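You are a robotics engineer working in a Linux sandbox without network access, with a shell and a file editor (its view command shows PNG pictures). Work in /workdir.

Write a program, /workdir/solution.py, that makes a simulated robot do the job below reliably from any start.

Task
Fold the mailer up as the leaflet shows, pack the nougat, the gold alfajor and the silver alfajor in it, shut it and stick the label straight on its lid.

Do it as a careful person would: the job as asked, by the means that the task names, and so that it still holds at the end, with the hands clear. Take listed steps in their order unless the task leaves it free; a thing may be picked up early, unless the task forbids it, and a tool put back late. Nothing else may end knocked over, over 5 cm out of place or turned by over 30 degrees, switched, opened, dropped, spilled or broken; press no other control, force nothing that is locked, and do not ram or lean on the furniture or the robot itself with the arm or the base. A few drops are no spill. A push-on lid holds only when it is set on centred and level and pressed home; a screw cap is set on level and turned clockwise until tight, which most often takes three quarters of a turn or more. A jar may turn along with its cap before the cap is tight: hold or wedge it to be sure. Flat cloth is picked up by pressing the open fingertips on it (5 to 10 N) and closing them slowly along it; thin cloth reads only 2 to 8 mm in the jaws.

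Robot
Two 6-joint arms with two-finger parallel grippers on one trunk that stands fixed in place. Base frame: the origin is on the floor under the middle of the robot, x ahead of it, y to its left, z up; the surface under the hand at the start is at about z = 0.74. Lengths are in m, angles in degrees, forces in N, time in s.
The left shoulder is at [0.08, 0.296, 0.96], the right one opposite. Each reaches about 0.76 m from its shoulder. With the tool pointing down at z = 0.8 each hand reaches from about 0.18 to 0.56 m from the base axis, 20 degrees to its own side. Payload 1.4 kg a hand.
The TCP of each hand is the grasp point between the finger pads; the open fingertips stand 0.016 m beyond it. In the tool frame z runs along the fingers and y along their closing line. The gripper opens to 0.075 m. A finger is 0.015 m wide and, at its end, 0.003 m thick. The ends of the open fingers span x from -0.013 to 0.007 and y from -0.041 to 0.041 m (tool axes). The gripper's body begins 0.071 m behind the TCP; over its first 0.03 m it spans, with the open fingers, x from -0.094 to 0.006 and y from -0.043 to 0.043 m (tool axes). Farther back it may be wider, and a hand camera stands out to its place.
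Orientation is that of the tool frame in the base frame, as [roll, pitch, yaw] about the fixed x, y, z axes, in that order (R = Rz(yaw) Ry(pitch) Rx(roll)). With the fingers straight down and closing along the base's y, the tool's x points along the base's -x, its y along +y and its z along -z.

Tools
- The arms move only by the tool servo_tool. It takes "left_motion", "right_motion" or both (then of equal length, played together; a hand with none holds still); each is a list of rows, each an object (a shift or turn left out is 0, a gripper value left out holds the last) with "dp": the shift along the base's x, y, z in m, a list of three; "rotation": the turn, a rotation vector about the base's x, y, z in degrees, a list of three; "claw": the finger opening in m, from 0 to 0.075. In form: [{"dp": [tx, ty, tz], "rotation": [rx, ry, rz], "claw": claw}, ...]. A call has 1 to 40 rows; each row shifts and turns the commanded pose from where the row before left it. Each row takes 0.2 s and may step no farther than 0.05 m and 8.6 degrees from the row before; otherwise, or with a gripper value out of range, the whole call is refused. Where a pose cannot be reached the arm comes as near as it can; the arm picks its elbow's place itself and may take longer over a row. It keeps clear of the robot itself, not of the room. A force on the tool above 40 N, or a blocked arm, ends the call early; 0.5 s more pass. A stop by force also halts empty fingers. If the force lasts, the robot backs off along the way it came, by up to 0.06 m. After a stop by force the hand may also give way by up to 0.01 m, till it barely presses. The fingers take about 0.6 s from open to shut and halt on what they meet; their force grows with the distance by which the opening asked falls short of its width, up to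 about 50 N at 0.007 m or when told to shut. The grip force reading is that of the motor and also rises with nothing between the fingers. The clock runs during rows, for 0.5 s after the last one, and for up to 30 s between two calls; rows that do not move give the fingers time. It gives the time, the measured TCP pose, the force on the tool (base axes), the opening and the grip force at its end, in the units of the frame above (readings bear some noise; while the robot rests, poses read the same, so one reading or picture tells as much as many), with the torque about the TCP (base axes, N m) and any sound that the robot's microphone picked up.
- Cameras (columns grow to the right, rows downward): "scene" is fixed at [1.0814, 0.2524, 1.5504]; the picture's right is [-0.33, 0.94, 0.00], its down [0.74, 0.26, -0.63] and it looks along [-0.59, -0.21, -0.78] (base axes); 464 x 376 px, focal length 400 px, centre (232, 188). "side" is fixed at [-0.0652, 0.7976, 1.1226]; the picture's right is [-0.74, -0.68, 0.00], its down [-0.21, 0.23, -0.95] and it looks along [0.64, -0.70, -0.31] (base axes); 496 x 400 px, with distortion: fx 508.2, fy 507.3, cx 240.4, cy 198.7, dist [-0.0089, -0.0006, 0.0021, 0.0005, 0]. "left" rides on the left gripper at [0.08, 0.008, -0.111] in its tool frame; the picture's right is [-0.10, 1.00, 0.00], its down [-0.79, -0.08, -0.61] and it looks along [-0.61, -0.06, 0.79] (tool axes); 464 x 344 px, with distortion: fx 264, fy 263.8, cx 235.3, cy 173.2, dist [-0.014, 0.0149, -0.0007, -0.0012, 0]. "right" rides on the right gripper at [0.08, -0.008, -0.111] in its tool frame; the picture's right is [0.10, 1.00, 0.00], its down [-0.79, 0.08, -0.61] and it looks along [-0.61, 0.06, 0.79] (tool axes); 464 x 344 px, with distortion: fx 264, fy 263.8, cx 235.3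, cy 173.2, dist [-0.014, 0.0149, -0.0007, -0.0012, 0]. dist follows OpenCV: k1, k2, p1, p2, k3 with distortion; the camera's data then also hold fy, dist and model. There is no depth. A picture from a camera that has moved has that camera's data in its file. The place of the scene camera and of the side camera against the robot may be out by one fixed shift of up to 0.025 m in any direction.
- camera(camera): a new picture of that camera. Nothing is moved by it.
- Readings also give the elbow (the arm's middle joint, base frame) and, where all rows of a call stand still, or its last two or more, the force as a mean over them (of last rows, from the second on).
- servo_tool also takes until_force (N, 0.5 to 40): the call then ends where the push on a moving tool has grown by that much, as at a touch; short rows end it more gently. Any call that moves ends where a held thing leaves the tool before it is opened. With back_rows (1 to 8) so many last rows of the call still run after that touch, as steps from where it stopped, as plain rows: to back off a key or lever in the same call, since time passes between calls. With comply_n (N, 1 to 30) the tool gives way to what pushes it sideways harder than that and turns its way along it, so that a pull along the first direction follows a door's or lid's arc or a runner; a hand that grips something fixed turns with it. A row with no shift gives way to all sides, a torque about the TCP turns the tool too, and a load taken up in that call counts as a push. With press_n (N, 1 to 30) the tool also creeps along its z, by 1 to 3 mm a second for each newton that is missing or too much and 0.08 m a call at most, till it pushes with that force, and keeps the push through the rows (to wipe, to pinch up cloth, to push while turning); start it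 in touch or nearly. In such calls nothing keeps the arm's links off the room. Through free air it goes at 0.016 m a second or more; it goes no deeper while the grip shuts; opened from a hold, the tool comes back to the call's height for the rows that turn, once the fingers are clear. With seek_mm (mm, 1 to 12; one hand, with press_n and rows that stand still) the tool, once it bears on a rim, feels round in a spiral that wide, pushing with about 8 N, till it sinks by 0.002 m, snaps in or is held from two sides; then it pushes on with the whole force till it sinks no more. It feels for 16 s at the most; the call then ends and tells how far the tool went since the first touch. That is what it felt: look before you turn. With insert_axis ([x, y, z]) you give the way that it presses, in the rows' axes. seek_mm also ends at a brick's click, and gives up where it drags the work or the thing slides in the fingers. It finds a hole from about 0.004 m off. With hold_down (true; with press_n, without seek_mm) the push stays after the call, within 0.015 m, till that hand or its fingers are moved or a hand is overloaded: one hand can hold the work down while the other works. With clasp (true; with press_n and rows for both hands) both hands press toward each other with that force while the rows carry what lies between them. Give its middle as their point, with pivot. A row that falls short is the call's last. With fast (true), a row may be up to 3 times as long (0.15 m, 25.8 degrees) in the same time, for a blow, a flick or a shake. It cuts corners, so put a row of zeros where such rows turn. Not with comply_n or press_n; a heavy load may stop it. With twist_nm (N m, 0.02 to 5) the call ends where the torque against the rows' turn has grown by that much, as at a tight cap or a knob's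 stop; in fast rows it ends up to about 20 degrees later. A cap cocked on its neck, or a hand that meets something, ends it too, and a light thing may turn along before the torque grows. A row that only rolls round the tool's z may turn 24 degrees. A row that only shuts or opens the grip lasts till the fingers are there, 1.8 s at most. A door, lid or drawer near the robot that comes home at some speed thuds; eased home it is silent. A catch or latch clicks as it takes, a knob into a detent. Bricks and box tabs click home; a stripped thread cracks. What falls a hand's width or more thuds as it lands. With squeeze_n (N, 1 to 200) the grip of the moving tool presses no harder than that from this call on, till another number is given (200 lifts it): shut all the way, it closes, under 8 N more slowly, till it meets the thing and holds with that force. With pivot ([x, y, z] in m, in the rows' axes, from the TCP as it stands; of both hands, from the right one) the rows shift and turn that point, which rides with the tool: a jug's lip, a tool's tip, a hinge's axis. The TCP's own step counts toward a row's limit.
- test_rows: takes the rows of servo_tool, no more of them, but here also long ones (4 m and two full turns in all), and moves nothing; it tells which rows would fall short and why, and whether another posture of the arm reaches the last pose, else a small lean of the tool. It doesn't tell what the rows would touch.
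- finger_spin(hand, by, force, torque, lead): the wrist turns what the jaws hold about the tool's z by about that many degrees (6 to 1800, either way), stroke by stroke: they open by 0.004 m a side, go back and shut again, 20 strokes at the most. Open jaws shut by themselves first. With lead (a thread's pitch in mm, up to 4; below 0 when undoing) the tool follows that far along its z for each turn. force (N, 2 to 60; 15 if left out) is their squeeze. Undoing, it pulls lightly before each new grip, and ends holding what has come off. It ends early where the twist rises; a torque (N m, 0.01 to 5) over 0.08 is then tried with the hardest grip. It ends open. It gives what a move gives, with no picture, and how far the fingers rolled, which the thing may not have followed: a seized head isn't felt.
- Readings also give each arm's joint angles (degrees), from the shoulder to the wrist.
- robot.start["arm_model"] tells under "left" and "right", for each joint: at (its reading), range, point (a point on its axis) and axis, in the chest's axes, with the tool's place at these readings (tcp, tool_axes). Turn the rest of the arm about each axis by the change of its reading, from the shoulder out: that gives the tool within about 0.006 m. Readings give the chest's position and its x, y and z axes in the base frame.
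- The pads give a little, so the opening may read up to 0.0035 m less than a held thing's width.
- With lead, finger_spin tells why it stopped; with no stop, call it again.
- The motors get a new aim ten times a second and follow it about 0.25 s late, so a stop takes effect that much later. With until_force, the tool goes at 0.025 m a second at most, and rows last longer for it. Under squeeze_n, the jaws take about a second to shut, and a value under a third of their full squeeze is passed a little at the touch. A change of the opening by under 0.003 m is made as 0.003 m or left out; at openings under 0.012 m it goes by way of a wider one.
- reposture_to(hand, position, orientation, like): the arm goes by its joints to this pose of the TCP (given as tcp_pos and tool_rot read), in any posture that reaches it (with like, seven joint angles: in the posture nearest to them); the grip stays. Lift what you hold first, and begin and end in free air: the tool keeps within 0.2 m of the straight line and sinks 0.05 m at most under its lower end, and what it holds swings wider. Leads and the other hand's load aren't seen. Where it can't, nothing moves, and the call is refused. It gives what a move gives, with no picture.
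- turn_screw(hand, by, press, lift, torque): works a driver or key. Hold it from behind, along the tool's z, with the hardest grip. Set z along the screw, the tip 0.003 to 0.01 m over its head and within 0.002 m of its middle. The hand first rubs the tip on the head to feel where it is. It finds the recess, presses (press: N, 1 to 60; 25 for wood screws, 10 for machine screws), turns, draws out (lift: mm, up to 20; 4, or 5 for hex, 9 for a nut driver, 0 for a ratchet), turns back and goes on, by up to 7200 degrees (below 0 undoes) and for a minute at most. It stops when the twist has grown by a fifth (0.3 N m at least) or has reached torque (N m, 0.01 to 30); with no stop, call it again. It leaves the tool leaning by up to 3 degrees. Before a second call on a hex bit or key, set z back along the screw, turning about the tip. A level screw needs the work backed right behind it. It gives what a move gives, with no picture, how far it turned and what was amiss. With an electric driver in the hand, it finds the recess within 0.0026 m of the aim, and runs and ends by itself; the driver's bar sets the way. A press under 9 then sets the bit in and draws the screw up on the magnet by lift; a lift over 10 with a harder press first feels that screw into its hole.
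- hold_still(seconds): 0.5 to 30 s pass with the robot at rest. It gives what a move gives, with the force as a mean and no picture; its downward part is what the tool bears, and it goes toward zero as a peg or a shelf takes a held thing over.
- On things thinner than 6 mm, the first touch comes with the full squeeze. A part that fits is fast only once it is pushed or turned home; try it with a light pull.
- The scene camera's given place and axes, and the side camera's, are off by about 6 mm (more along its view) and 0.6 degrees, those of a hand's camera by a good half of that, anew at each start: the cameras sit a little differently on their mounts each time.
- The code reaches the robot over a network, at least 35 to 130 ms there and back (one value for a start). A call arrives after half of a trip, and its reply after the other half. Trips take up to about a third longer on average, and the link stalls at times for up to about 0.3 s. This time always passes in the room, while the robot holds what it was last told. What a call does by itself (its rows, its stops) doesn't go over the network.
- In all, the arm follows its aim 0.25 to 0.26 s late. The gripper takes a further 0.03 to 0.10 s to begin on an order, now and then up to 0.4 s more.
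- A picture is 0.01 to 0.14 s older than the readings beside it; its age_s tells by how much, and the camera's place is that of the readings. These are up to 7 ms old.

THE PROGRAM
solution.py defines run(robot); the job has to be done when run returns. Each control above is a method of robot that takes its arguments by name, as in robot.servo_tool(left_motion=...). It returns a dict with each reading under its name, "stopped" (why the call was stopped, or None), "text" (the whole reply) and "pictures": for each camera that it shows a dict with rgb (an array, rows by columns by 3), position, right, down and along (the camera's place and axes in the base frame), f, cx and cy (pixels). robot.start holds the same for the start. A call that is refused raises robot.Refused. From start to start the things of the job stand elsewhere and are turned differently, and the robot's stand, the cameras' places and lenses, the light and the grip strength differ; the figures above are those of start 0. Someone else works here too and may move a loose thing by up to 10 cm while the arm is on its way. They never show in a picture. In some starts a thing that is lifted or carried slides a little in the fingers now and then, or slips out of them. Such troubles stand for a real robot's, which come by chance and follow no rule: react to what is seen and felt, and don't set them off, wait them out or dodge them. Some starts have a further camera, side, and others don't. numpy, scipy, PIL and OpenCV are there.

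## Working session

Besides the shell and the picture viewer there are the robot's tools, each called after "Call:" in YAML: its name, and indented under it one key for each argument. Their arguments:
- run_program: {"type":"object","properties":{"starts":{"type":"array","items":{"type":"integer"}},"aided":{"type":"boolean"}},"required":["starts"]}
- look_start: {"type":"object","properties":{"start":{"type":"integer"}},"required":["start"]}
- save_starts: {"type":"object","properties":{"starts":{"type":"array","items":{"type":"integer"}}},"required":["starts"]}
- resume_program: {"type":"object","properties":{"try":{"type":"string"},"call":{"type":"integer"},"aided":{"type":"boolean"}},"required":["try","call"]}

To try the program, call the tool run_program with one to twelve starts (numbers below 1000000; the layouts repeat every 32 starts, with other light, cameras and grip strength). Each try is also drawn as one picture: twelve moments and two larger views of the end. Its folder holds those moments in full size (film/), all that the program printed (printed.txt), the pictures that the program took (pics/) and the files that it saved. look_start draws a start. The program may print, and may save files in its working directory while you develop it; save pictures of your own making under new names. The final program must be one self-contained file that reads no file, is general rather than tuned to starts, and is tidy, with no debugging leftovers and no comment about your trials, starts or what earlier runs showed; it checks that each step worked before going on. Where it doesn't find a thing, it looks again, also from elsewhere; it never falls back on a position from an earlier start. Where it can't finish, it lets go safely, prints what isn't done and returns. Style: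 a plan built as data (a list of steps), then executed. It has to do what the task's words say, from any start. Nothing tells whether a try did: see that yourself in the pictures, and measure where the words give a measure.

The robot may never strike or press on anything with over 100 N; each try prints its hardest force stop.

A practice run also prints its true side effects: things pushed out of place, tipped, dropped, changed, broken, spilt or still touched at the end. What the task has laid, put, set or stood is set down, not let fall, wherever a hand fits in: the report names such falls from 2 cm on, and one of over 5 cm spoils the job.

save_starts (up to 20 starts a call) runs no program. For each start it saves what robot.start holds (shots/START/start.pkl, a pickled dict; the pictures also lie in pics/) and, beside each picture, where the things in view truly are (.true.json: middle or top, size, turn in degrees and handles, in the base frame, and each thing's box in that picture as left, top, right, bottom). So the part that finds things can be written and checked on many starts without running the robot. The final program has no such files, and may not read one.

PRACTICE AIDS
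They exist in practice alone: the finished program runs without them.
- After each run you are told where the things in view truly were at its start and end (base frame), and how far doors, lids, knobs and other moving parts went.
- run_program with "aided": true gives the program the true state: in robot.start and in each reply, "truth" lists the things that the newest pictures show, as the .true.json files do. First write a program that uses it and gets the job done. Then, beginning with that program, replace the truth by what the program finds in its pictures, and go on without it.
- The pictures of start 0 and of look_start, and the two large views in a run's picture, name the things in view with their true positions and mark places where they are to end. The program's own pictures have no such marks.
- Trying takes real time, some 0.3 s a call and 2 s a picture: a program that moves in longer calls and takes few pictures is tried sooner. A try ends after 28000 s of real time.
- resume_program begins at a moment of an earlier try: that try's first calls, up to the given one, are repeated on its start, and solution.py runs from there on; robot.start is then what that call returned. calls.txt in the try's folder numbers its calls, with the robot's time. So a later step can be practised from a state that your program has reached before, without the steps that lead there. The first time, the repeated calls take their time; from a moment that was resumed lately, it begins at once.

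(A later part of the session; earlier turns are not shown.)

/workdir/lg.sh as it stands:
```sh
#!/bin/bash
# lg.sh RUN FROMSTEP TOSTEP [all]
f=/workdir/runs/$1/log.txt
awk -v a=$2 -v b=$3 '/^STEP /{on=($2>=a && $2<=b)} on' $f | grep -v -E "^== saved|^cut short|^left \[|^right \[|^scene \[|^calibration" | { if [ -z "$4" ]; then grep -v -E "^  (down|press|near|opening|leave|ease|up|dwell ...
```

Call:
run_program:
  starts: [23,55,87,151,183,215,19,51]
  aided: true

```text
start 23: the program ran to its end; ended at 106 s after 74 calls; force stops 0; side effects: sb label is still touched; picture: runs/080_start23/film.png
truly, at the start (base frame, m): mailer middle [0.327, 0.048, 0.741], turned -93.0 degrees; nougat middle [0.598, 0.192, 0.748], turned 104.0 degrees; mailer inside top [0.331, 0.048, 0.743], turned -93.0 degrees; gold alfajor middle [0.266, -0.229, 0.749], turned -15.0 degrees; silver alfajor middle [0.409, -0.44, 0.749], turned -127.0 degrees; label middle [0.36, -0.267, 0.815], turned -71.0 degrees; label feeder middle [0.398, -0.254, 0.777], turned -71.0 degrees; mailer right inner wall middle [0.318, -0.151, 0.741], turned to 0.0 degrees (shut 90.0, open 0.0); mailer right wall top middle [0.32, -0.112, 0.741], turned to 0.0 degrees (shut 90.0, open 0.0); mailer right outer wall middle [0.322, -0.072, 0.741], turned to -0.0 degrees (shut 90.0, open 0.0); mailer front wall middle [0.237, 0.052, 0.741], turned to -0.0 degrees (shut 90.0, open 0.0); mailer left front ear middle [0.243, 0.156, 0.741], turned to -0.0 degrees (shut 90.0, open 0.0); mailer right back ear middle [0.412, -0.06, 0.741], turned to 0.0 degrees (shut 90.0, open 0.0); mailer left outer wall middle [0.333, 0.168, 0.741], turned to -0.0 degrees (shut 90.0, open 0.0);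 mailer right front ear middle [0.234, -0.052, 0.741], turned to -0.0 degrees (shut 90.0, open 0.0); mailer left wall top middle [0.335, 0.208, 0.741], turned to 0.0 degrees (shut 90.0, open 0.0)
truly, at the end (base frame, m): mailer middle [0.359, 0.073, 0.741], turned -94.0 degrees; nougat middle [0.598, 0.192, 0.748], turned 104.0 degrees; mailer inside top [0.363, 0.072, 0.743], turned -94.0 degrees; gold alfajor middle [0.266, -0.229, 0.749], turned -15.0 degrees; silver alfajor middle [0.409, -0.44, 0.749], turned -127.0 degrees; label middle [0.336, -0.272, 0.864], turned -67.0 degrees; label feeder middle [0.398, -0.254, 0.777], turned -71.0 degrees; mailer right inner wall middle [0.347, -0.126, 0.742], turned to 0.0 degrees (shut 90.0, open 0.0); mailer right wall top middle [0.349, -0.087, 0.742], turned to 0.0 degrees (shut 90.0, open 0.0); mailer left inner wall middle [0.371, 0.271, 0.742], turned to 0.0 degrees (shut 90.0, open 0.0); mailer left wall top middle [0.369, 0.232, 0.742], turned to 0.0 degrees (shut 90.0, open 0.0); mailer right outer wall middle [0.352, -0.047, 0.742], turned to 0.0 degrees (shut 90.0, open 0.0); mailer left front ear middle [0.277, 0.182, 0.742], turned to 0.0 degrees (shut 90.0, open 0.0); mailer left outer wall middle [0.367, 0.192, 0.742], turned to 0.0 degrees (shut 90.0, open 0.0); mailer right front ear middle [0.264, -0.026, 0.742], turned to 0.0 degrees (shut 90.0, open 0.0); mailer right back ear middle [0.442, -0.037, 0.742], turned to 0.0 degrees (shut 90.0, open 0.0)
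truly, parts that move: mailer right inner wall turns from 90 (shut) to 0 (open) degrees: 0 at the start, 0 to 0 on the way, 0 at the end; mailer right wall top turns from 90 (shut) to 0 (open) degrees: 0 at the start, 0 to 0 on the way, 0 at the end; mailer right outer wall turns from 90 (shut) to 0 (open) degrees: -0 at the start, -0 to -0 on the way, 0 at the end; mailer front wall turns from 90 (shut) to 0 (open) degrees: -0 at the start, -0 to 0.1 on the way, 0.1 at the end; mailer left front ear turns from 90 (shut) to 0 (open) degrees: -0 at the start, -0 to -0 on the way, 0 at the end; mailer right back ear turns from 90 (shut) to 0 (open) degrees: 0 at the start, 0 to 0 on the way, 0 at the end; mailer left outer wall turns from 90 (shut) to 0 (open) degrees: -0 at the start, -0 to -0 on the way, 0 at the end; mailer right front ear turns from 90 (shut) to 0 (open) degrees: -0 at the start, -0 to -0 on the way, 0 at the end
reached 6 sim 106 real 127 cpu 15

start 55: the program ran to its end; ended at 118 s after 88 calls; force stops 0; side effects: sb label is still touched; picture: runs/080_start55/film.png
truly, at the start (base frame, m): mailer middle [0.327, 0.048, 0.741], turned -93.0 degrees; nougat middle [0.598, 0.192, 0.748], turned 104.0 degrees; mailer inside top [0.331, 0.048, 0.743], turned -93.0 degrees; gold alfajor middle [0.266, -0.229, 0.749], turned -15.0 degrees; silver alfajor middle [0.409, -0.44, 0.749], turned -127.0 degrees; label middle [0.36, -0.267, 0.815], turned -71.0 degrees; mailer left outer wall middle [0.333, 0.168, 0.741], turned to -0.0 degrees (shut 90.0, open 0.0); mailer front wall middle [0.237, 0.052, 0.741], turned to -0.0 degrees (shut 90.0, open 0.0); mailer back wall middle [0.418, 0.044, 0.741], turned to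 -0.0 degrees (shut 90.0, open 0.0); mailer left front ear middle [0.243, 0.156, 0.741], turned to -0.0 degrees (shut 90.0, open 0.0); mailer left back ear middle [0.421, 0.148, 0.741], turned to 0.0 degrees (shut 90.0, open 0.0); mailer left wall top middle [0.335, 0.208, 0.741], turned to 0.0 degrees (shut 90.0, open 0.0); mailer right outer wall middle [0.322, -0.072, 0.741], turned to -0.0 degrees (shut 90.0, open 0.0); mailer right front ear middle [0.234, -0.052, 0.741], turned to -0.0 degrees (shut 90.0, open 0.0); mailer left inner wall middle [0.336, 0.247, 0.741], turned to 0.0 degrees (shut 90.0, open 0.0); mailer right back ear middle [0.412, -0.06, 0.741], turned to 0.0 degrees (shut 90.0, open 0.0)
truly, at the end (base frame, m): mailer middle [0.359, 0.074, 0.741], turned -94.0 degrees; nougat middle [0.598, 0.192, 0.748], turned 104.0 degrees; mailer inside top [0.363, 0.074, 0.743], turned -94.0 degrees; gold alfajor middle [0.266, -0.229, 0.749], turned -15.0 degrees; silver alfajor middle [0.409, -0.44, 0.749], turned -127.0 degrees; label middle [0.338, -0.274, 0.866], turned -65.0 degrees; label feeder middle [0.398, -0.254, 0.777], turned -71.0 degrees; mailer right inner wall middle [0.345, -0.124, 0.742], turned to 0.0 degrees (shut 90.0, open 0.0); mailer right wall top middle [0.348, -0.085, 0.742], turned to 0.0 degrees (shut 90.0, open 0.0); mailer left inner wall middle [0.372, 0.273, 0.742], turned to 0.0 degrees (shut 90.0, open 0.0); mailer right outer wall middle [0.351, -0.045, 0.741], turned to -0.0 degrees (shut 90.0, open 0.0); mailer left wall top middle [0.369, 0.234, 0.742], turned to 0.0 degrees (shut 90.0, open 0.0); mailer left front ear middle [0.277, 0.184, 0.742], turned to 0.0 degrees (shut 90.0, open 0.0); mailer right front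 ear middle [0.263, -0.023, 0.742], turned to 0.0 degrees (shut 90.0, open 0.0); mailer left outer wall middle [0.367, 0.194, 0.742], turned to 0.0 degrees (shut 90.0, open 0.0); mailer right back ear middle [0.44, -0.035, 0.742], turned to 0.1 degrees (shut 90.0, open 0.0)
truly, parts that move: mailer left outer wall turns from 90 (shut) to 0 (open) degrees: -0 at the start, -0 to -0 on the way, 0 at the end; mailer front wall turns from 90 (shut) to 0 (open) degrees: -0 at the start, -0 to 0.1 on the way, 0.1 at the end; mailer back wall turns from 90 (shut) to 0 (open) degrees: -0 at the start, -0 to -0 on the way, 0 at the end; mailer left front ear turns from 90 (shut) to 0 (open) degrees: -0 at the start, -0 to -0 on the way, 0 at the end; mailer left back ear turns from 90 (shut) to 0 (open) degrees: 0 at the start, 0 to 0.1 on the way, 0.1 at the end; mailer left wall top turns from 90 (shut) to 0 (open) degrees: 0 at the start, 0 to 0 on the way, 0 at the end; mailer right outer wall turns from 90 (shut) to 0 (open) degrees: -0 at the start, -0 to -0 on the way, -0 at the end; mailer right front ear turns from 90 (shut) to 0 (open) degrees: -0 at the start, -0 to -0 on the way, 0 at the end
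reached 6 sim 117 real 151 cpu 15

start 87: the program ran to its end; ended at 119 s after 87 calls; force stops 0; side effects: sb label is still touched; picture: runs/080_start87/film.png
truly, at the start (base frame, m): mailer middle [0.327, 0.048, 0.741], turned -93.0 degrees; nougat middle [0.598, 0.192, 0.748], turned 104.0 degrees; mailer inside top [0.331, 0.048, 0.743], turned -93.0 degrees; gold alfajor middle [0.266, -0.229, 0.749], turned -15.0 degrees; silver alfajor middle [0.409, -0.44, 0.749], turned -127.0 degrees; label middle [0.36, -0.267, 0.815], turned -71.0 degrees; mailer front wall middle [0.237, 0.052, 0.741], turned to -0.0 degrees (shut 90.0, open 0.0); mailer left front ear middle [0.243, 0.156, 0.741], turned to -0.0 degrees (shut 90.0, open 0.0); mailer right front ear middle [0.234, -0.052, 0.741], turned to -0.0 degrees (shut 90.0, open 0.0); mailer left outer wall middle [0.333, 0.168, 0.741], turned to -0.0 degrees (shut 90.0, open 0.0); mailer right outer wall middle [0.322, -0.072, 0.741], turned to -0.0 degrees (shut 90.0, open 0.0); mailer back wall middle [0.418, 0.044, 0.741], turned to -0.0 degrees (shut 90.0, open 0.0); mailer left wall top middle [0.335, 0.208, 0.741], turned to 0.0 degrees (shut 90.0, open 0.0); mailer right wall top middle [0.32, -0.112, 0.741], turned to 0.0 degrees (shut 90.0, open 0.0); mailer left back ear middle [0.421, 0.148, 0.741], turned to 0.0 degrees (shut 90.0, open 0.0); mailer right back ear middle [0.412, -0.06, 0.741], turned to 0.0 degrees (shut 90.0, open 0.0)
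truly, at the end (base frame, m): mailer middle [0.358, 0.075, 0.742], turned -97.0 degrees; nougat middle [0.598, 0.192, 0.748], turned 104.0 degrees; mailer inside top [0.362, 0.075, 0.743], turned -97.0 degrees; gold alfajor middle [0.266, -0.229, 0.749], turned -15.0 degrees; silver alfajor middle [0.409, -0.44, 0.749], turned -127.0 degrees; label middle [0.335, -0.271, 0.865], turned -66.0 degrees; label feeder middle [0.398, -0.254, 0.777], turned -71.0 degrees; mailer right inner wall middle [0.334, -0.122, 0.742], turned to 0.0 degrees (shut 90.0, open 0.0); mailer right wall top middle [0.338, -0.083, 0.741], turned to 0.0 degrees (shut 90.0, open 0.0); mailer left inner wall middle [0.383, 0.273, 0.742], turned to 0.0 degrees (shut 90.0, open 0.0); mailer right outer wall middle [0.343, -0.044, 0.742], turned to -0.0 degrees (shut 90.0, open 0.0); mailer left wall top middle [0.378, 0.234, 0.742], turned to 0.0 degrees (shut 90.0, open 0.0); mailer left front ear middle [0.283, 0.19, 0.742], turned to 0.0 degrees (shut 90.0, open 0.0); mailer left outer wall middle [0.373, 0.195, 0.741], turned to 0.0 degrees (shut 90.0, open 0.0); mailer right front ear middle [0.257, -0.017, 0.742], turned to 0.0 degrees (shut 90.0, open 0.0); mailer right back ear middle [0.434, -0.039, 0.742], turned to 0.1 degrees (shut 90.0, open 0.0)
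truly, parts that move: mailer front wall turns from 90 (shut) to 0 (open) degrees: -0 at the start, -0 to 0.1 on the way, 0 at the end; mailer left front ear turns from 90 (shut) to 0 (open) degrees: -0 at the start, -0 to -0 on the way, 0 at the end; mailer right front ear turns from 90 (shut) to 0 (open) degrees: -0 at the start, -0 to -0 on the way, 0 at the end; mailer left outer wall turns from 90 (shut) to 0 (open) degrees: -0 at the start, -0 to -0 on the way, 0 at the end; mailer right outer wall turns from 90 (shut) to 0 (open) degrees: -0 at the start, -0 to -0 on the way, -0 at the end; mailer back wall turns from 90 (shut) to 0 (open) degrees: -0 at the start, -0 to -0 on the way, 0 at the end; mailer left wall top turns from 90 (shut) to 0 (open) degrees: 0 at the start, 0 to 0 on the way, 0 at the end; mailer right wall top turns from 90 (shut) to 0 (open) degrees: 0 at the start, 0 to 0 on the way, 0 at the end
reached 6 sim 119 real 158 cpu 15

start 151: the program ran to its end; ended at 149 s after 109 calls; force stops 0; side effects: sb label is still touched; picture: runs/080_start151/film.png
truly, at the start (base frame, m): mailer middle [0.327, 0.048, 0.741], turned -93.0 degrees; nougat middle [0.598, 0.192, 0.748], turned 104.0 degrees; mailer inside top [0.331, 0.048, 0.743], turned -93.0 degrees; gold alfajor middle [0.266, -0.229, 0.749], turned -15.0 degrees; silver alfajor middle [0.409, -0.44, 0.749], turned -127.0 degrees; label middle [0.36, -0.267, 0.815], turned -71.0 degrees; mailer left outer wall middle [0.333, 0.168, 0.741], turned to -0.0 degrees (shut 90.0, open 0.0); mailer front wall middle [0.237, 0.052, 0.741], turned to -0.0 degrees (shut 90.0, open 0.0); mailer back wall middle [0.418, 0.044, 0.741], turned to -0.0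 degrees (shut 90.0, open 0.0); mailer left front ear middle [0.243, 0.156, 0.741], turned to -0.0 degrees (shut 90.0, open 0.0); mailer left back ear middle [0.421, 0.148, 0.741], turned to 0.0 degrees (shut 90.0, open 0.0); mailer left wall top middle [0.335, 0.208, 0.741], turned to 0.0 degrees (shut 90.0, open 0.0); label feeder middle [0.398, -0.254, 0.777], turned -71.0 degrees; mailer right outer wall middle [0.322, -0.072, 0.741], turned to -0.0 degrees (shut 90.0, open 0.0); mailer left inner wall middle [0.336, 0.247, 0.741], turned to 0.0 degrees (shut 90.0, open 0.0); mailer right front ear middle [0.234, -0.052, 0.741], turned to -0.0 degrees (shut 90.0, open 0.0)
truly, at the end (base frame, m): mailer middle [0.357, 0.074, 0.741], turned -94.0 degrees; nougat middle [0.598, 0.192, 0.748], turned 104.0 degrees; mailer inside top [0.361, 0.074, 0.743], turned -94.0 degrees; gold alfajor middle [0.266, -0.229, 0.749], turned -15.0 degrees; silver alfajor middle [0.409, -0.44, 0.749], turned -127.0 degrees; label middle [0.342, -0.276, 0.876], turned -60.0 degrees; label feeder middle [0.398, -0.254, 0.777], turned -71.0 degrees; mailer right inner wall middle [0.343, -0.125, 0.742], turned to 0.0 degrees (shut 90.0, open 0.0); mailer right wall top middle [0.346, -0.086, 0.742], turned to 0.0 degrees (shut 90.0, open 0.0); mailer left inner wall middle [0.37, 0.273, 0.742], turned to 0.0 degrees (shut 90.0, open 0.0); mailer right outer wall middle [0.349, -0.046, 0.742], turned to 0.0 degrees (shut 90.0, open 0.0); mailer left wall top middle [0.368, 0.233, 0.742], turned to 0.0 degrees (shut 90.0, open 0.0); mailer left front ear middle [0.275, 0.184, 0.742], turned to 0.0 degrees (shut 90.0, open 0.0); mailer right front ear middle [0.261, -0.024, 0.742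], turned to 0.0 degrees (shut 90.0, open 0.0); mailer left outer wall middle [0.365, 0.194, 0.742], turned to 0.0 degrees (shut 90.0, open 0.0); mailer right back ear middle [0.439, -0.036, 0.742], turned to 0.0 degrees (shut 90.0, open 0.0)
truly, parts that move: mailer left outer wall turns from 90 (shut) to 0 (open) degrees: -0 at the start, -0 to -0 on the way, 0 at the end; mailer front wall turns from 90 (shut) to 0 (open) degrees: -0 at the start, -0 to 0.1 on the way, 0.1 at the end; mailer back wall turns from 90 (shut) to 0 (open) degrees: -0 at the start, -0 to -0 on the way, 0 at the end; mailer left front ear turns from 90 (shut) to 0 (open) degrees: -0 at the start, -0 to -0 on the way, 0 at the end; mailer left back ear turns from 90 (shut) to 0 (open) degrees: 0 at the start, 0 to 0 on the way, 0 at the end; mailer left wall top turns from 90 (shut) to 0 (open) degrees: 0 at the start, 0 to 0 on the way, 0 at the end; mailer right outer wall turns from 90 (shut) to 0 (open) degrees: -0 at the start, -0 to -0 on the way, 0 at the end; mailer left inner wall turns from 90 (shut) to 0 (open) degrees: 0 at the start, 0 to 0 on the way, 0 at the end
reached 6 sim 149 real 177 cpu 23

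start 183: the program ran to its end; ended at 105 s after 76 calls; force stops 0; side effects: sb label is still touched; picture: runs/080_start183/film.png
truly, at the start (base frame, m): mailer middle [0.327, 0.048, 0.741], turned -93.0 degrees; nougat middle [0.598, 0.192, 0.748], turned 104.0 degrees; mailer inside top [0.331, 0.048, 0.743], turned -93.0 degrees; gold alfajor middle [0.266, -0.229, 0.749], turned -15.0 degrees; silver alfajor middle [0.409, -0.44, 0.749], turned -127.0 degrees; label middle [0.36, -0.267, 0.815], turned -71.0 degrees; label feeder middle [0.398, -0.254, 0.777], turned -71.0 degrees; mailer right inner wall middle [0.318, -0.151, 0.741], turned to 0.0 degrees (shut 90.0, open 0.0); mailer right wall top middle [0.32, -0.112, 0.741], turned to 0.0 degrees (shut 90.0, open 0.0); mailer front wall middle [0.237, 0.052, 0.741], turned to -0.0 degrees (shut 90.0, open 0.0); mailer right front ear middle [0.234, -0.052, 0.741], turned to -0.0 degrees (shut 90.0, open 0.0); mailer right outer wall middle [0.322, -0.072, 0.741], turned to -0.0 degrees (shut 90.0, open 0.0); mailer left front ear middle [0.243, 0.156, 0.741], turned to -0.0 degrees (shut 90.0, open 0.0); mailer back wall middle [0.418, 0.044, 0.741], turned to -0.0 degrees (shut 90.0, open 0.0); mailer right back ear middle [0.412, -0.06, 0.741], turned to 0.0 degrees (shut 90.0, open 0.0); mailer left outer wall middle [0.333, 0.168, 0.741], turned to -0.0 degrees (shut 90.0, open 0.0)
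truly, at the end (base frame, m): mailer middle [0.356, 0.071, 0.742], turned -94.0 degrees; nougat middle [0.598, 0.192, 0.748], turned 104.0 degrees; mailer inside top [0.36, 0.071, 0.743], turned -94.0 degrees; gold alfajor middle [0.266, -0.229, 0.749], turned -15.0 degrees; silver alfajor middle [0.409, -0.44, 0.749], turned -127.0 degrees; label middle [0.338, -0.277, 0.865], turned -67.0 degrees; label feeder middle [0.398, -0.254, 0.777], turned -71.0 degrees; mailer right inner wall middle [0.342, -0.127, 0.742], turned to 0.0 degrees (shut 90.0, open 0.0); mailer right wall top middle [0.345, -0.088, 0.741], turned to 0.0 degrees (shut 90.0, open 0.0); mailer left inner wall middle [0.37, 0.27, 0.742], turned to 0.0 degrees (shut 90.0, open 0.0); mailer left wall top middle [0.367, 0.231, 0.742], turned to 0.0 degrees (shut 90.0, open 0.0); mailer right outer wall middle [0.348, -0.048, 0.742], turned to -0.0 degrees (shut 90.0, open 0.0); mailer left front ear middle [0.274, 0.181, 0.742], turned to 0.0 degrees (shut 90.0, open 0.0); mailer left outer wall middle [0.364, 0.191, 0.742], turned to -0.0 degrees (shut 90.0, open 0.0); mailer right front ear middle [0.26, -0.026, 0.742], turned to 0.0 degrees (shut 90.0, open 0.0); mailer right back ear middle [0.438, -0.039, 0.742], turned to 0.1 degrees (shut 90.0, open 0.0)
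truly, parts that move: mailer right inner wall turns from 90 (shut) to 0 (open) degrees: 0 at the start, 0 to 0 on the way, 0 at the end; mailer right wall top turns from 90 (shut) to 0 (open) degrees: 0 at the start, 0 to 0 on the way, 0 at the end; mailer front wall turns from 90 (shut) to 0 (open) degrees: -0 at the start, -0 to -0 on the way, 0 at the end; mailer right front ear turns from 90 (shut) to 0 (open) degrees: -0 at the start, -0 to -0 on the way, 0 at the end; mailer right outer wall turns from 90 (shut) to 0 (open) degrees: -0 at the start, -0 to -0 on the way, -0 at the end; mailer left front ear turns from 90 (shut) to 0 (open) degrees: -0 at the start, -0 to -0 on the way, 0 at the end; mailer back wall turns from 90 (shut) to 0 (open) degrees: -0 at the start, -0 to -0 on the way, -0 at the end; mailer right back ear turns from 90 (shut) to 0 (open) degrees: 0 at the start, 0 to 0.1 on the way, 0.1 at the end
reached 6 sim 105 real 133 cpu 15

start 215: the program ran to its end; ended at 107 s after 76 calls; force stops 0; side effects: sb label is still touched; picture: runs/080_start215/film.png
truly, at the start (base frame, m): mailer middle [0.327, 0.048, 0.741], turned -93.0 degrees; nougat middle [0.598, 0.192, 0.748], turned 104.0 degrees; mailer inside top [0.331, 0.048, 0.743], turned -93.0 degrees; gold alfajor middle [0.266, -0.229, 0.749], turned -15.0 degrees; silver alfajor middle [0.409, -0.44, 0.749], turned -127.0 degrees; label middle [0.36, -0.267, 0.815], turned -71.0 degrees; soda charger middle [0.35, -0.705, 0.78], turned -90.0 degrees; steel spout middle [0.241, -0.725, 0.764], turned -90.0 degrees; mailer front wall middle [0.237, 0.052, 0.741], turned to -0.0 degrees (shut 90.0, open 0.0); mailer right front ear middle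 [0.234, -0.052, 0.741], turned to -0.0 degrees (shut 90.0, open 0.0); white filler sleeve middle [0.35, -0.76, 0.779], turned -90.0 degrees; mailer right outer wall middle [0.322, -0.072, 0.741], turned to -0.0 degrees (shut 90.0, open 0.0); dip tube middle [0.35, -0.815, 0.839], turned -90.0 degrees; mailer left front ear middle [0.243, 0.156, 0.741], turned to -0.0 degrees (shut 90.0, open 0.0); drying block middle [0.305, -0.76, 0.76], turned -90.0 degrees; mailer back wall middle [0.418, 0.044, 0.741], turned to -0.0 degrees (shut 90.0, open 0.0)
truly, at the end (base frame, m): mailer middle [0.355, 0.07, 0.741], turned -94.0 degrees; nougat middle [0.598, 0.192, 0.748], turned 104.0 degrees; mailer inside top [0.359, 0.07, 0.743], turned -94.0 degrees; gold alfajor middle [0.266, -0.229, 0.749], turned -15.0 degrees; silver alfajor middle [0.409, -0.44, 0.749], turned -127.0 degrees; label middle [0.334, -0.273, 0.865], turned -67.0 degrees; label feeder middle [0.399, -0.254, 0.777], turned -71.0 degrees; mailer right inner wall middle [0.342, -0.129, 0.742], turned to 0.0 degrees (shut 90.0, open 0.0); mailer right wall top middle [0.344, -0.089, 0.742], turned to 0.0 degrees (shut 90.0, open 0.0); mailer left inner wall middle [0.368, 0.269, 0.742], turned to 0.0 degrees (shut 90.0, open 0.0); mailer right outer wall middle [0.347, -0.05, 0.741], turned to -0.0 degrees (shut 90.0, open 0.0); mailer left wall top middle [0.365, 0.23, 0.742], turned to 0.0 degrees (shut 90.0, open 0.0); mailer left front ear middle [0.272, 0.18, 0.742], turned to 0.0 degrees (shut 90.0, open 0.0); mailer right front ear middle [0.259, -0.028, 0.742], turned to 0.0 degrees (shut 90.0, open 0.0); mailer left outer wall middle [0.362, 0.19, 0.742], turned to 0.0 degrees (shut 90.0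, open 0.0); mailer right back ear middle [0.437, -0.039, 0.742], turned to 0.0 degrees (shut 90.0, open 0.0)
truly, parts that move: mailer front wall turns from 90 (shut) to 0 (open) degrees: -0 at the start, -0 to 0.1 on the way, 0.1 at the end; mailer right front ear turns from 90 (shut) to 0 (open) degrees: -0 at the start, -0 to -0 on the way, 0 at the end; mailer right outer wall turns from 90 (shut) to 0 (open) degrees: -0 at the start, -0 to -0 on the way, -0 at the end; mailer left front ear turns from 90 (shut) to 0 (open) degrees: -0 at the start, -0 to -0 on the way, 0 at the end; mailer back wall turns from 90 (shut) to 0 (open) degrees: -0 at the start, -0 to -0 on the way, -0 at the end; mailer left outer wall turns from 90 (shut) to 0 (open) degrees: -0 at the start, -0 to -0 on the way, 0 at the end; mailer right wall top turns from 90 (shut) to 0 (open) degrees: 0 at the start, 0 to 0 on the way, 0 at the end; mailer right back ear turns from 90 (shut) to 0 (open) degrees: 0 at the start, 0 to 0 on the way, 0 at the end
reached 6 sim 106 real 126 cpu 14

start 19: the program ran to its end; ended at 165 s after 109 calls; force stops 0; side effects: sb label is still touched; picture: runs/080_start19/film.png
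truly, at the start (base frame, m): mailer middle [0.289, 0.106, 0.741], turned -79.0 degrees; nougat middle [0.718, 0.239, 0.748], turned 51.0 degrees; mailer inside top [0.293, 0.107, 0.743], turned -79.0 degrees; gold alfajor middle [0.238, -0.167, 0.749], turned 155.0 degrees; silver alfajor middle [0.351, -0.365, 0.749], turned 113.0 degrees; label middle [0.414, -0.235, 0.815], turned -89.0 degrees; label feeder middle [0.455, -0.235, 0.777], turned -89.0 degrees; mailer right inner wall middle [0.328, -0.089, 0.741], turned to 0.0 degrees (shut 90.0, open 0.0); mailer right wall top middle [0.32, -0.051, 0.741], turned to 0.0 degrees (shut 90.0, open 0.0); mailer front wall middle [0.2, 0.088, 0.741], turned to -0.0 degrees (shut 90.0, open 0.0); mailer right outer wall middle [0.312, -0.012, 0.741], turned to -0.0 degrees (shut 90.0, open 0.0); mailer right front ear middle [0.222, -0.013, 0.741], turned to -0.0 degrees (shut 90.0, open 0.0); mailer back wall middle [0.378, 0.124, 0.741], turned to -0.0 degrees (shut 90.0, open 0.0); mailer left front ear middle [0.181, 0.191, 0.741], turned to -0.0 degrees (shut 90.0, open 0.0); mailer left outer wall middle [0.266, 0.224, 0.741], turned to -0.0 degrees (shut 90.0, open 0.0); mailer right back ear middle [0.396, 0.021, 0.741], turned to 0.0 degrees (shut 90.0, open 0.0)
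truly, at the end (base frame, m): mailer middle [0.387, 0.157, 0.741], turned -92.0 degrees; nougat middle [0.718, 0.239, 0.748], turned 51.0 degrees; mailer inside top [0.391, 0.157, 0.743], turned -92.0 degrees; gold alfajor middle [0.238, -0.167, 0.749], turned 155.0 degrees; silver alfajor middle [0.351, -0.365, 0.749], turned 113.0 degrees; label middle [0.392, -0.236, 0.872], turned -82.0 degrees; label feeder middle [0.455, -0.235, 0.777], turned -89.0 degrees; mailer right inner wall middle [0.379, -0.041, 0.742], turned to 0.0 degrees (shut 90.0, open 0.0); mailer left front ear middle [0.302, 0.265, 0.742], turned to 0.0 degrees (shut 90.0, open 0.0); mailer left inner wall middle [0.395, 0.356, 0.742], turned to 0.0 degrees (shut 90.0, open 0.0); mailer left wall top middle [0.393, 0.317, 0.742], turned to 0.0 degrees (shut 90.0, open 0.0); mailer left outer wall middle [0.392, 0.277, 0.742], turned to 0.0 degrees (shut 90.0, open 0.0); mailer right wall top middle [0.381, -0.002, 0.742], turned to 0.0 degrees (shut 90.0, open 0.0); leaflet middle [0.669, -0.247, 0.873], turned -93.0 degrees; mailer front wall middle [0.297, 0.161, 0.742], turned to 0.1 degrees (shut 90.0, open 0.0); mailer right outer wall middle [0.382, 0.038, 0.742], turned to 0.0 degrees (shut 90.0, open 0.0)
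truly, parts that move: mailer right inner wall turns from 90 (shut) to 0 (open) degrees: 0 at the start, 0 to 0 on the way, 0 at the end; mailer right wall top turns from 90 (shut) to 0 (open) degrees: 0 at the start, 0 to 0 on the way, 0 at the end; mailer front wall turns from 90 (shut) to 0 (open) degrees: -0 at the start, -0 to 0.1 on the way, 0.1 at the end; mailer right outer wall turns from 90 (shut) to 0 (open) degrees: -0 at the start, -0 to -0 on the way, 0 at the end; mailer right front ear turns from 90 (shut) to 0 (open) degrees: -0 at the start, -0 to -0 on the way, 0 at the end; mailer back wall turns from 90 (shut) to 0 (open) degrees: -0 at the start, -0 to -0 on the way, -0 at the end; mailer left front ear turns from 90 (shut) to 0 (open) degrees: -0 at the start, -0 to -0 on the way, 0 at the end; mailer left outer wall turns from 90 (shut) to 0 (open) degrees: -0 at the start, -0 to -0 on the way, 0 at the end
reached 6 sim 164 real 193 cpu 15

start 51: the program ran to its end; ended at 159 s after 110 calls; force stops 0; side effects: sb label is still touched; picture: runs/080_start51/film.png
truly, at the start (base frame, m): mailer middle [0.289, 0.106, 0.741], turned -79.0 degrees; nougat middle [0.718, 0.239, 0.748], turned 51.0 degrees; mailer inside top [0.293, 0.107, 0.743], turned -79.0 degrees; gold alfajor middle [0.238, -0.167, 0.749], turned 155.0 degrees; silver alfajor middle [0.351, -0.365, 0.749], turned 113.0 degrees; label middle [0.414, -0.235, 0.815], turned -89.0 degrees; mailer right inner wall middle [0.328, -0.089, 0.741], turned to 0.0 degrees (shut 90.0, open 0.0); mailer right wall top middle [0.32, -0.051, 0.741], turned to 0.0 degrees (shut 90.0, open 0.0); mailer right outer wall middle [0.312, -0.012, 0.741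], turned to -0.0 degrees (shut 90.0, open 0.0); label feeder middle [0.455, -0.235, 0.777], turned -89.0 degrees; mailer front wall middle [0.2, 0.088, 0.741], turned to -0.0 degrees (shut 90.0, open 0.0); mailer right front ear middle [0.222, -0.013, 0.741], turned to -0.0 degrees (shut 90.0, open 0.0); mailer left front ear middle [0.181, 0.191, 0.741], turned to -0.0 degrees (shut 90.0, open 0.0); mailer left outer wall middle [0.266, 0.224, 0.741], turned to -0.0 degrees (shut 90.0, open 0.0); mailer back wall middle [0.378, 0.124, 0.741], turned to -0.0 degrees (shut 90.0, open 0.0); mailer right back ear middle [0.396, 0.021, 0.741], turned to 0.0 degrees (shut 90.0, open 0.0)
truly, at the end (base frame, m): mailer middle [0.39, 0.143, 0.741], turned -93.0 degrees; nougat middle [0.718, 0.239, 0.748], turned 51.0 degrees; mailer inside top [0.394, 0.143, 0.743], turned -93.0 degrees; gold alfajor middle [0.238, -0.167, 0.749], turned 155.0 degrees; silver alfajor middle [0.351, -0.365, 0.749], turned 113.0 degrees; label middle [0.391, -0.237, 0.871], turned -83.0 degrees; label feeder middle [0.455, -0.235, 0.777], turned -89.0 degrees; mailer right inner wall middle [0.379, -0.056, 0.742], turned to 0.0 degrees (shut 90.0, open 0.0); mailer left front ear middle [0.307, 0.252, 0.742], turned to 0.0 degrees (shut 90.0, open 0.0); mailer left inner wall middle [0.402, 0.341, 0.742], turned to 0.0 degrees (shut 90.0, open 0.0); mailer left wall top middle [0.4, 0.302, 0.742], turned to 0.0 degrees (shut 90.0, open 0.0); mailer right wall top middle [0.381, -0.017, 0.742], turned to 0.0 degrees (shut 90.0, open 0.0); mailer left outer wall middle [0.397, 0.263, 0.742], turned to 0.0 degrees (shut 90.0, open 0.0); leaflet middle [0.669, -0.247, 0.873], turned -93.0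 degrees; mailer right outer wall middle [0.383, 0.023, 0.742], turned to 0.0 degrees (shut 90.0, open 0.0); mailer front wall middle [0.3, 0.148, 0.742], turned to 0.0 degrees (shut 90.0, open 0.0)
truly, parts that move: mailer right inner wall turns from 90 (shut) to 0 (open) degrees: 0 at the start, 0 to 0 on the way, 0 at the end; mailer right wall top turns from 90 (shut) to 0 (open) degrees: 0 at the start, 0 to 0 on the way, 0 at the end; mailer right outer wall turns from 90 (shut) to 0 (open) degrees: -0 at the start, -0 to -0 on the way, 0 at the end; mailer front wall turns from 90 (shut) to 0 (open) degrees: -0 at the start, -0 to -0 on the way, 0 at the end; mailer right front ear turns from 90 (shut) to 0 (open) degrees: -0 at the start, -0 to -0 on the way, 0 at the end; mailer left front ear turns from 90 (shut) to 0 (open) degrees: -0 at the start, -0 to -0 on the way, 0 at the end; mailer left outer wall turns from 90 (shut) to 0 (open) degrees: -0 at the start, -0 to -0 on the way, 0 at the end; mailer back wall turns from 90 (shut) to 0 (open) degrees: -0 at the start, -0 to -0 on the way, -0 at the end
reached 6 sim 159 real 181 cpu 15
```

```bash
cd /workdir && for s in 23 55 87 151 183 215 19 51; do echo == $s; ./lg.sh 080_start$s 5 7 all | grep -E "PLAN Peel|opening|label \{|cut|stopped"; done; for s in 259 275; do ./lg.sh 078_start$s 51 54 all; done
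```

```text
== 23
PLAN Peel label ['right', 1, 0] worst 0.95 8 aim=10.6 dip=40 v=-0.0087 slope=17.3 heading=-6.57 pitch=15.8 roll=-20.3 call 63
  opening 0.0003
   label {'centre': [0.336, -0.272, 0.864], 'size': [0.055, 0.085, 0.0], 'yaw': -67.0, 'tilt': 44, 'foot_top_z': [0.832, 0.895]} [0.0699, 0.0003]
== 55
PLAN Peel label ['right', 1, 0] worst 0.97 8 aim=15.8 dip=40 v=0.00471 slope=18.1 heading=-20.3 pitch=16.7 roll=-4.93 call 75
  opening 0.0003
   label {'centre': [0.338, -0.274, 0.866], 'size': [0.055, 0.085, 0.0], 'yaw': -65.0, 'tilt': 44, 'foot_top_z': [0.834, 0.899]} [0.0701, 0.0003]
== 87
PLAN Peel label ['right', 1, 0] worst 0.95 8 aim=12.2 dip=40 v=-0.00416 slope=18.3 heading=-5.77 pitch=12.6 roll=-15.5 call 75
  opening 0.0003
   label {'centre': [0.335, -0.271, 0.865], 'size': [0.055, 0.085, 0.0], 'yaw': -66.0, 'tilt': 44, 'foot_top_z': [0.833, 0.896]} [0.07, 0.0003]
== 151
PLAN Peel label ['right', 1, 0] worst 0.91 8 aim=8.4 dip=40 v=-0.0129 slope=16.5 heading=-14.5 pitch=11.6 roll=-18.7 call 63
  opening 0.0
PLAN Peel label ['right', 1, 0] worst 1.12 8 aim=7.77 dip=40 v=-0.0114 slope=15.9 heading=-21.6 pitch=17.6 roll=-2.95 call 78
  opening 0.0001
PLAN Peel label ['right', 1, 0] worst 0.78 8 aim=15.1 dip=39.8 v=0.00963 slope=18.1 heading=-8.88 pitch=11.1 roll=-18.3 call 96
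  opening 0.0003
   label {'centre': [0.342, -0.276, 0.876], 'size': [0.055, 0.085, 0.0], 'yaw': -60.0, 'tilt': 44, 'foot_top_z': [0.843, 0.908]} [0.0701, 0.0003]
== 183
PLAN Peel label ['right', 1, 0] worst 0.93 8 aim=9.88 dip=40 v=-0.0105 slope=17 heading=-7.25 pitch=13 roll=-22 call 63
  opening 0.0004
   label {'centre': [0.338, -0.277, 0.865], 'size': [0.055, 0.085, 0.0], 'yaw': -67.0, 'tilt': 44, 'foot_top_z': [0.834, 0.897]} [0.0698, 0.0004]
== 215
PLAN Peel label ['right', 1, 0] worst 0.95 8 aim=11.9 dip=40 v=-0.00349 slope=17.2 heading=-6.31 pitch=12.1 roll=-23.2 call 63
  opening 0.0003
   label {'centre': [0.334, -0.273, 0.865], 'size': [0.055, 0.085, 0.0], 'yaw': -67.0, 'tilt': 45, 'foot_top_z': [0.833, 0.896]} [0.07, 0.0003]
== 19
PLAN Peel label ['right', 1, 0] worst 0.27 1 aim=26.5 dip=33.9 v=-0.00662 slope=22 heading=-140 pitch=23.1 roll=23.6 call 97
  opening 0.0003
   label {'centre': [0.392, -0.236, 0.872], 'size': [0.055, 0.085, 0.0], 'yaw': -82.0, 'tilt': 38, 'foot_top_z': [0.842, 0.902]} [0.075, 0.0003]
== 51
PLAN Peel label ['right', 1, 0] worst 0.22 1 aim=27.3 dip=32.9 v=-0.00743 slope=22 heading=-139 pitch=25.2 roll=24.6 call 97
  opening 0.0003
   label {'centre': [0.391, -0.237, 0.871], 'size': [0.055, 0.085, 0.0], 'yaw': -83.0, 'tilt': 37, 'foot_top_z': [0.842, 0.9]} [0.075, 0.0003]
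STEP 51 Peel
PLAN Peel label ['right', 1, 0] worst 0.21 1 aim=15.8 dip=15.2 v=-0.00847 slope=19.1 heading=-10 pitch=14.2 roll=-8.14 call 695
   [696 test_rows] every row is in reach
 L err 1.1 4.0 -0.0 f 96/? lid 90/? Lt 85/? Llidw 86/? Rfe 85/90 Ro 94/90 Rt 85/88 Rlidw 89/89
  opening 0.0002
  lift    r off[ 1 -1 -1] F[ 0.3 0.2 -0.4] Rlidw89 labe[0.559, -0.34, 0.874] M[0.445, -0.001] -5
STEP 52 Stick
PLAN Stick label ['right', 0] worst 0.24 1 slope=19 heading=-8.45 pitch=11.2 roll=-9.09 call 705
   [706 test_rows] every row is in reach
   [708 test_rows] every row is in reach
 L err 3.6 -0.9 0.1 f 96/89 lid 90/92 Lt 85/90 Llidw 86/? Rfe 86/90 Rt 85/88 Rlidw 89/89
  seek label 0.39 [ 0.43  -0.009] -5 err [ 1. -3.] 1
  near    r off[ 2 -1 1] F[-5.1 -4.2 1.7] l off[-1 -1 -1] F[-0.  0.2 0.3] lid92 Rlidw89 flap88 labe[0.452, -0.019, 0.839] M[0.445, -0.001] -5
  lay     r off[1 0 1] F[-1.1 -0.6 -0.1] lid92 Rlidw89 flap88 labe[0.454, -0.02, 0.829] M[0.445, -0.001] -5
  press   l off[-4 0 0] F[ 1.3 -0.2 -6.4] lid92 Rlidw89 flap88 labe[0.452, -0.02, 0.828] M[0.445, -0.001] -5
  loose   r off[ 1 2 -1] F[-1.9 -1.7 0.5] lid92 Rlidw89 flap88 labe[0.452, -0.02, 0.828] M[0.445, 0.0] -6
  out     r off[ 1 -2 -4] F[-4.6 -3.6 1.5] lid92 Rlidw89 flap88 labe[0.449, -0.02, 0.818] M[0.445, 0.0] -6
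  leave   l off[-3 0 -6] F[-0.2 0.3 1.1] lid92 Rlidw89 flap88 labe[0.449, -0.02, 0.814] M[0.445, 0.0] -6
STEP 53 Smooth
PLAN Smooth label ['left'] worst 0.00 1 heading=-125 pitch=10.7 roll=6.95 call 725
   [726 test_rows] every row is in reach
   [728 test_rows] every row is in reach
 L err 4.6 -2.7 0.7 f 96/89 lid 87/92 Lt 85/90 Llidw 86/89 Rt 85/88 Rlidw 89/89
  seek label 0.83 [ 0.439 -0.016] -7 err [ 4. -4.] -1
  dab     l off[ 21 -15 -3] F[-4.1 3.  2.2] lid92 Rlidw89 flap88 labe[0.449, -0.02, 0.814] M[0.445, 0.0] -6
   [740 test_rows] every row is in reach
   label {'centre': [0.449, -0.02, 0.814], 'size': [0.055, 0.085, 0.0], 'yaw': -96.0, 'tilt': 3, 'foot_top_z': [0.812, 0.816]} [0.0, 0.009]
STEP 51 Peel
PLAN Peel label ['left', 1, 0] worst 0.63 5 aim=-29.2 dip=29.8 v=0.00409 slope=21.4 heading=19.3 pitch=12.7 roll=17.3 call 683
   [684 test_rows] every row is in reach
   [686 test_rows] every row is in reach
 L err -0.5 1.1 0.6 b 97/91 lid 87/92 Lfe 86/? Llidw 89/? Rt 84/89 Rlidw 89/89
  opening 0.0
   [696 servo_tool] left hand out of reach, approached as far as the arm can: row 6 (row 6: the arm would meet the robot's body; short by 0.005 m and 0.0 degrees)
PLAN Inspect  ['right'] worst 0.00 1 heading=64.9 pitch=9.99 roll=0.0205 call 698
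   [699 test_rows] every row is in reach
   [701 test_rows] every row is in reach
  seek label 0.80 [ 0.42  -0.237] 3 err [-5. -4.] -1
PLAN Peel label ['right', -1, 0] worst 0.53 2 aim=-13.8 dip=25.8 v=0.0044 slope=19.4 heading=18.4 pitch=10 roll=-3.16 call 705
   [706 test_rows] every row is in reach
 L err 0.1 1.7 0.3 lid 87/92 Lfe 86/? Llidw 89/? Rt 84/89 Rlidw 89/89
  opening 0.0003
  lift    r off[0 2 1] F[ 1.8 -0.1 -0.1] lid92 Rlidw89 flap88 labe[0.4, -0.237, 0.869] M[0.398, 0.01] -11
STEP 52 Stick
PLAN Stick label ['right', 0] worst 0.59 1 slope=17.8 heading=24.4 pitch=6.66 roll=-6.48 call 715
   [716 test_rows] every row is in reach
   [718 test_rows] every row is in reach
 L err 0.3 2.2 0.4 lid 88/92 flap 84/88 Llidw 89/89 Rt 82/89 Rlidw 89/89
  seek label 0.55 [ 0.396 -0.005] -12 err [-6. -1.] -1
  near    r off[ 1 1 -1] F[-0.2 0.1 -0. ] l off[ 0 -1 -1] F[-0.1 0.3 0.2] lid92 Rlidw89 flap88 labe[0.406, -0.008, 0.833] M[0.398, 0.01] -11
  lay     r off[-2 -3 -4] F[ 1.3 1. -0.2] Llidw89 lid92 Rlidw89 flap88 labe[0.406, -0.012, 0.824] M[0.398, 0.01] -11
  press   l off[-2 1 1] F[ 0.3 -0.1 -6.8] lid92 Rlidw89 flap88 labe[0.405, -0.012, 0.823] M[0.398, 0.01] -11
  loose   r off[1 1 1] F[ 0.  0.3 -0.4] lid92 Rlidw89 flap88 labe[0.407, -0.012, 0.827] M[0.398, 0.01] -11
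  out     r off[ 0 2 -2] F[-0.1 0.2 0.1] Llidw89 lid92 Rlidw89 flap88 labe[0.404, -0.012, 0.818] M[0.398, 0.01] -11
  leave   l off[1 0 0] F[-0.2 0. -0.1] lid92 Rlidw89 flap88 labe[0.404, -0.012, 0.814] M[0.398, 0.01] -11
STEP 53 Smooth
PLAN Smooth label ['left'] worst 0.47 1 heading=49 pitch=20.9 roll=-28 call 735
no route right 0.8801955453402527 [0.5 0.1 0.7 1.  1.2 1.2 1.4 1.5 1.5 1.7 1.5 1.1 0.9 0.5 0.1 0.  0.  0.  0.  0.  0.  0.  0.  0.  0. ]
   [736 test_rows] every row is in reach
no route right 1.705431426220876 [1.  1.1 1.4 1.6 1.7 1.5 1.4 1.4 1.2 1.  0.7 0.4 0.2 0.  0.  0.  0.  0.  0.  0.  0.  0.  0.  0.  0. ]
   [738 test_rows] every row is in reach
   [740 test_rows] every row is in reach
   [742 test_rows] every row is in reach
 L err -0.4 1.3 0.1 lid 87/92 flap 85/88 Llidw 89/? Rt 82/89 Rlidw 89/89
  seek label 0.79 [ 0.407 -0.01 ] -9 err [ 1. -3.] 0
  dab     l off[0 0 0] F[ 0.2 -0. -0.1] lid92 Rlidw89 flap88 labe[0.406, -0.013, 0.815] M[0.399, 0.009] -11
   [754 test_rows] every row is in reach
   label {'centre': [0.406, -0.013, 0.815], 'size': [0.055, 0.085, 0.0], 'yaw': -100.0, 'tilt': 2, 'foot_top_z': [0.813, 0.817]} [0.0, 0.0073]
```

```bash
cd /workdir && for s in 259 256 262 269 277; do echo == $s; awk '/^STEP/{st=$0} /passed its limit|was blocked|fell|thud/{print st " :: " substr($0,1,130)}' runs/078_start$s/log.txt; done; ./lg.sh 078_start259 4 6 all | head -70
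```

```text
== 259
STEP 5 Pry ::    [96 servo_tool] stopped in row 2 (left hand): the force on the tool passed its limit at 40 N (the readings are from after the s
STEP 5 Pry :: cut short stopped in row 2 (left hand): the force on the tool passed its limit at 40 N (the readings are from after the stop); the
STEP 6 Carry ::    [149 servo_tool] stopped in row 2 (left hand): the force on the tool passed its limit at 40 N (the readings are from after the 
STEP 6 Carry :: cut short stopped in row 2 (left hand): the force on the tool passed its limit at 40 N (the readings are from after the stop); the
STEP 7 Pry ::    [222 hold_still] stopped (left hand): the force on the tool passed its limit at 40 N (the readings are from after the stop); th
STEP 7 Pry ::    [224 servo_tool] stopped in row 5 (left hand): the force on the tool passed its limit at 40 N (the readings are from after the 
STEP 7 Pry :: cut short stopped in row 5 (left hand): the force on the tool passed its limit at 40 N (the readings are from after the stop); the
STEP 17 Carry ::    [356 servo_tool] stopped in row 2 (left hand): the force on the tool passed its limit at 40 N (the readings are from after the 
STEP 17 Carry :: cut short stopped in row 2 (left hand): the force on the tool passed its limit at 40 N (the readings are from after the stop); the
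== 256
STEP 20 Roll ::    [327 servo_tool] stopped in row 26 (left hand): the arm was blocked; the commanded pose is now the measured one
STEP 20 Roll :: cut short stopped in row 26 (left hand): the arm was blocked; the commanded pose is now the measured one ["left hand out of reach,
STEP 20 Roll ::    [353 servo_tool] stopped in row 6 (right hand): the force on the tool passed its limit at 40 N (the readings are from after the
STEP 20 Roll :: cut short stopped in row 6 (right hand): the force on the tool passed its limit at 40 N (the readings are from after the stop); th
STEP 29 Drag ::    [446 servo_tool] stopped in row 21 (left hand): the arm was blocked; the commanded pose is now the measured one
STEP 29 Drag :: cut short stopped in row 21 (left hand): the arm was blocked; the commanded pose is now the measured one []
== 262
STEP 24 Roll ::    [401 servo_tool] stopped in row 8 (left hand): the force on the tool passed its limit at 44 N (the readings are from after the 
STEP 24 Roll :: cut short stopped in row 8 (left hand): the force on the tool passed its limit at 44 N (the readings are from after the stop); the
STEP 34 Pick ::    [474 servo_tool] stopped in row 5 (right hand): the force on the tool passed its limit at 40 N (the readings are from after the
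STEP 34 Pick :: cut short stopped in row 5 (right hand): the force on the tool passed its limit at 40 N (the readings are from after the stop); th
== 269
STEP 24 Roll ::    [459 servo_tool] stopped in row 8 (left hand): the force on the tool passed its limit at 40 N (the readings are from after the 
STEP 24 Roll :: cut short stopped in row 8 (left hand): the force on the tool passed its limit at 40 N (the readings are from after the stop); the
== 277
STEP 10 Pry ::    [236 servo_tool] stopped in row 9 (left hand): the force on the tool passed its limit at 40 N (the readings are from after the 
STEP 10 Pry :: cut short stopped in row 9 (left hand): the force on the tool passed its limit at 40 N (the readings are from after the stop); the
STEP 20 Roll ::    [410 hold_still] stopped (right hand): the arm was blocked; the commanded pose is now the measured one
STEP 4 Slide
slide 5.2 4.7 [ 0.42   0.085 -8.   ]
STEP 5 Pry
PLAN Pry right back ear ['right', -1, 38] worst 0.15 7 side=0.247 along=0.0755 pitch=11.4 end pitch=40 call 68
   [69 test_rows] every row is in reach
   [71 test_rows] every row is in reach
 L err 1.7 0.4 -0.3
  near    r off[1 1 0] F[ 0. -0.  0.4]  M[0.437, 0.08] -11
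  press   r off[-3 -2 -2] F[ 0.6 -1.2 -11.9]  M[0.437, 0.08] -11
  opening 0.046 0.061799999999999994
  roll    r off[-1 -2 -2] F[ 0.5  1.5 -10. ] Rbe37 M[0.437, 0.078] -12
  opening 0.0437
  leave   r off[ 0 0 -1] F[0.2 0.3 0.8] Rbe16 M[0.437, 0.078] -12
 L err 2.8 0.9 0.4 Rbe 17/16
PLAN Pry right back ear ['left', -1, 46] worst 1.04 9 side=0.903 along=0.075 pitch=14 end pitch=2 call 87
  key leave ['left'] [(1.04, 2), (0.0, 0), (0.0, 0)] []
   [88 test_rows] every row is in reach
   [90 test_rows] every row is in reach
 L err 6.8 -6.4 0.8 Rbe 18/16
  near    l off[-2 1 -2] F[-1.3 0.7 -2.3] Rbe16 M[0.437, 0.078] -12
   [96 servo_tool] stopped in row 2 (left hand): the force on the tool passed its limit at 40 N (the readings are from after the stop); the commanded pose is now the measured one
  press   l off[ 0 -2 2] F[ 0.3 -1.6 -13.3] Rbe16 M[0.437, 0.078] -12
  opening 0.0442 0.05952322993960844
  roll    l off[ 0 -2 -3] F[ 1.5  0. -10.5] Rbe64 M[0.437, 0.078] -12
  opening 0.0442
miss left 0.0037 [38. 73. 21. 72. 96. 26.]
  leave   l off[ 5 -2 34] F[ 1.8 -1. -9.7] Rbe34 M[0.437, 0.078] -12
 L err 2.3 -2.9 1.4 Rbe 34/34
PLAN Pry right back ear ['left', -1, 46] worst 1.52 9 side=-1 along=0.075 pitch=14 end pitch=2.02 call 108
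  key leave ['left'] [(1.52, 2), (0.0, 0), (0.0, 0)] []
PLAN Pry right back ear ['left', -1, 38] worst 1.52 9 side=-0.212 along=0.075 pitch=14 end pitch=1.99 call 108
  key leave ['left'] [(1.52, 2), (0.0, 0), (0.0, 0)] []
UNFINISHED 5 the hands cannot get at it
STEP 4 Slide
   [109 test_rows] every row is in reach
 L err 2.1 -0.9 0.9 Rbe 35/?
slide 5.5 4.7 [ 0.42   0.085 -8.   ]
STEP 5 Pry
PLAN Pry right back ear ['left', -1, 46] worst 0.97 9 side=0.318 along=0.075 pitch=14 end pitch=2.01 call 113
   [114 test_rows] every row is in reach
 L err 1.3 -3.2 0.7 Rbe 35/11
  near    l off[-12  8 -12] F[ 1.3 -0.2 2.2] Rbe13 M[0.435, 0.075] -14
  press   l off[-7 -1 -1] F[ 1.8 -2. -12. ] Rbe14 M[0.435, 0.078] -14
  opening 0.0458 0.0531559705376797
  roll    l off[-2 -1 -3] F[ 7.6 -2.5 -11.7] Rbe65 M[0.435, 0.08] -13
  opening 0.0453
  leave   l off[-16  9 -25] F[0.9 0.2 4.4] Rbe35 M[0.435, 0.082] -13
 L err 1.5 -3.0 0.4 Rbe 35/35
PLAN Pry right back ear ['left', -1, 56] worst 0.07 3 side=0.533 along=0.0768 pitch=14 end pitch=1.99 call 130
   [131 test_rows] every row is in reach
 L err 7.4 -7.1 -0.6 Rbe 34/35
  near    l off[-10  7 -1] F[ 3.7 -1.2 2. ] Rbe35 Rt1 M[0.437, 0.078] -13
  press   l off[-2 -2 0] F[ 1.6 -1.9 -11. ] Rbe35 Rt1 M[0.437, 0.077] -12
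  opening 0.0308 0.05344872231037751
  roll    l off[ 2  3 -10] F[ 8.2 -3.2 -10.7] Rbe111 Rt1 M[0.437, 0.076] -12
  opening 0.0299
  leave   l off[-12  8 -21] F[ 0.9 -0.1 4.8] Rbe63 Rt1 M[0.432, 0.081] -13
 L err 3.0 -2.2 0.4 Rbe 38/63
STEP 6 Carry
PLAN Carry right back ear ['left', 1, 22] worst 0.25 3 u=0.087 v=-0.1 aim=56.3 call 147
   [148 test_rows] every row is in reach
   [149 servo_tool] stopped in row 2 (left hand): the force on the tool passed its limit at 40 N (the readings are from after the stop); the commanded pose is now the measured one
   [152 test_rows] every row is in reach
 L err 3.4 -4.0 0.5 Rbe 37/62
  around  l off[-2 -2 8] F[ 1.6 0.5 -1.9] Rbe50 Rt1 M[0.438, 0.114] -11
  shut    l off[0 0 2] F[ 0.3 0.1 -0.6] Rbe50 Rt1 M[0.438, 0.114] -11
  opening 0.0
 L err 6.8 -1.4 0.6 Rbe 60/50
PLAN Carry right back ear ['left', 1, 22] worst 0.25 1 u=0.088 v=-0.102 aim=68.1 call 163
   [164 test_rows] every row is in reach
```

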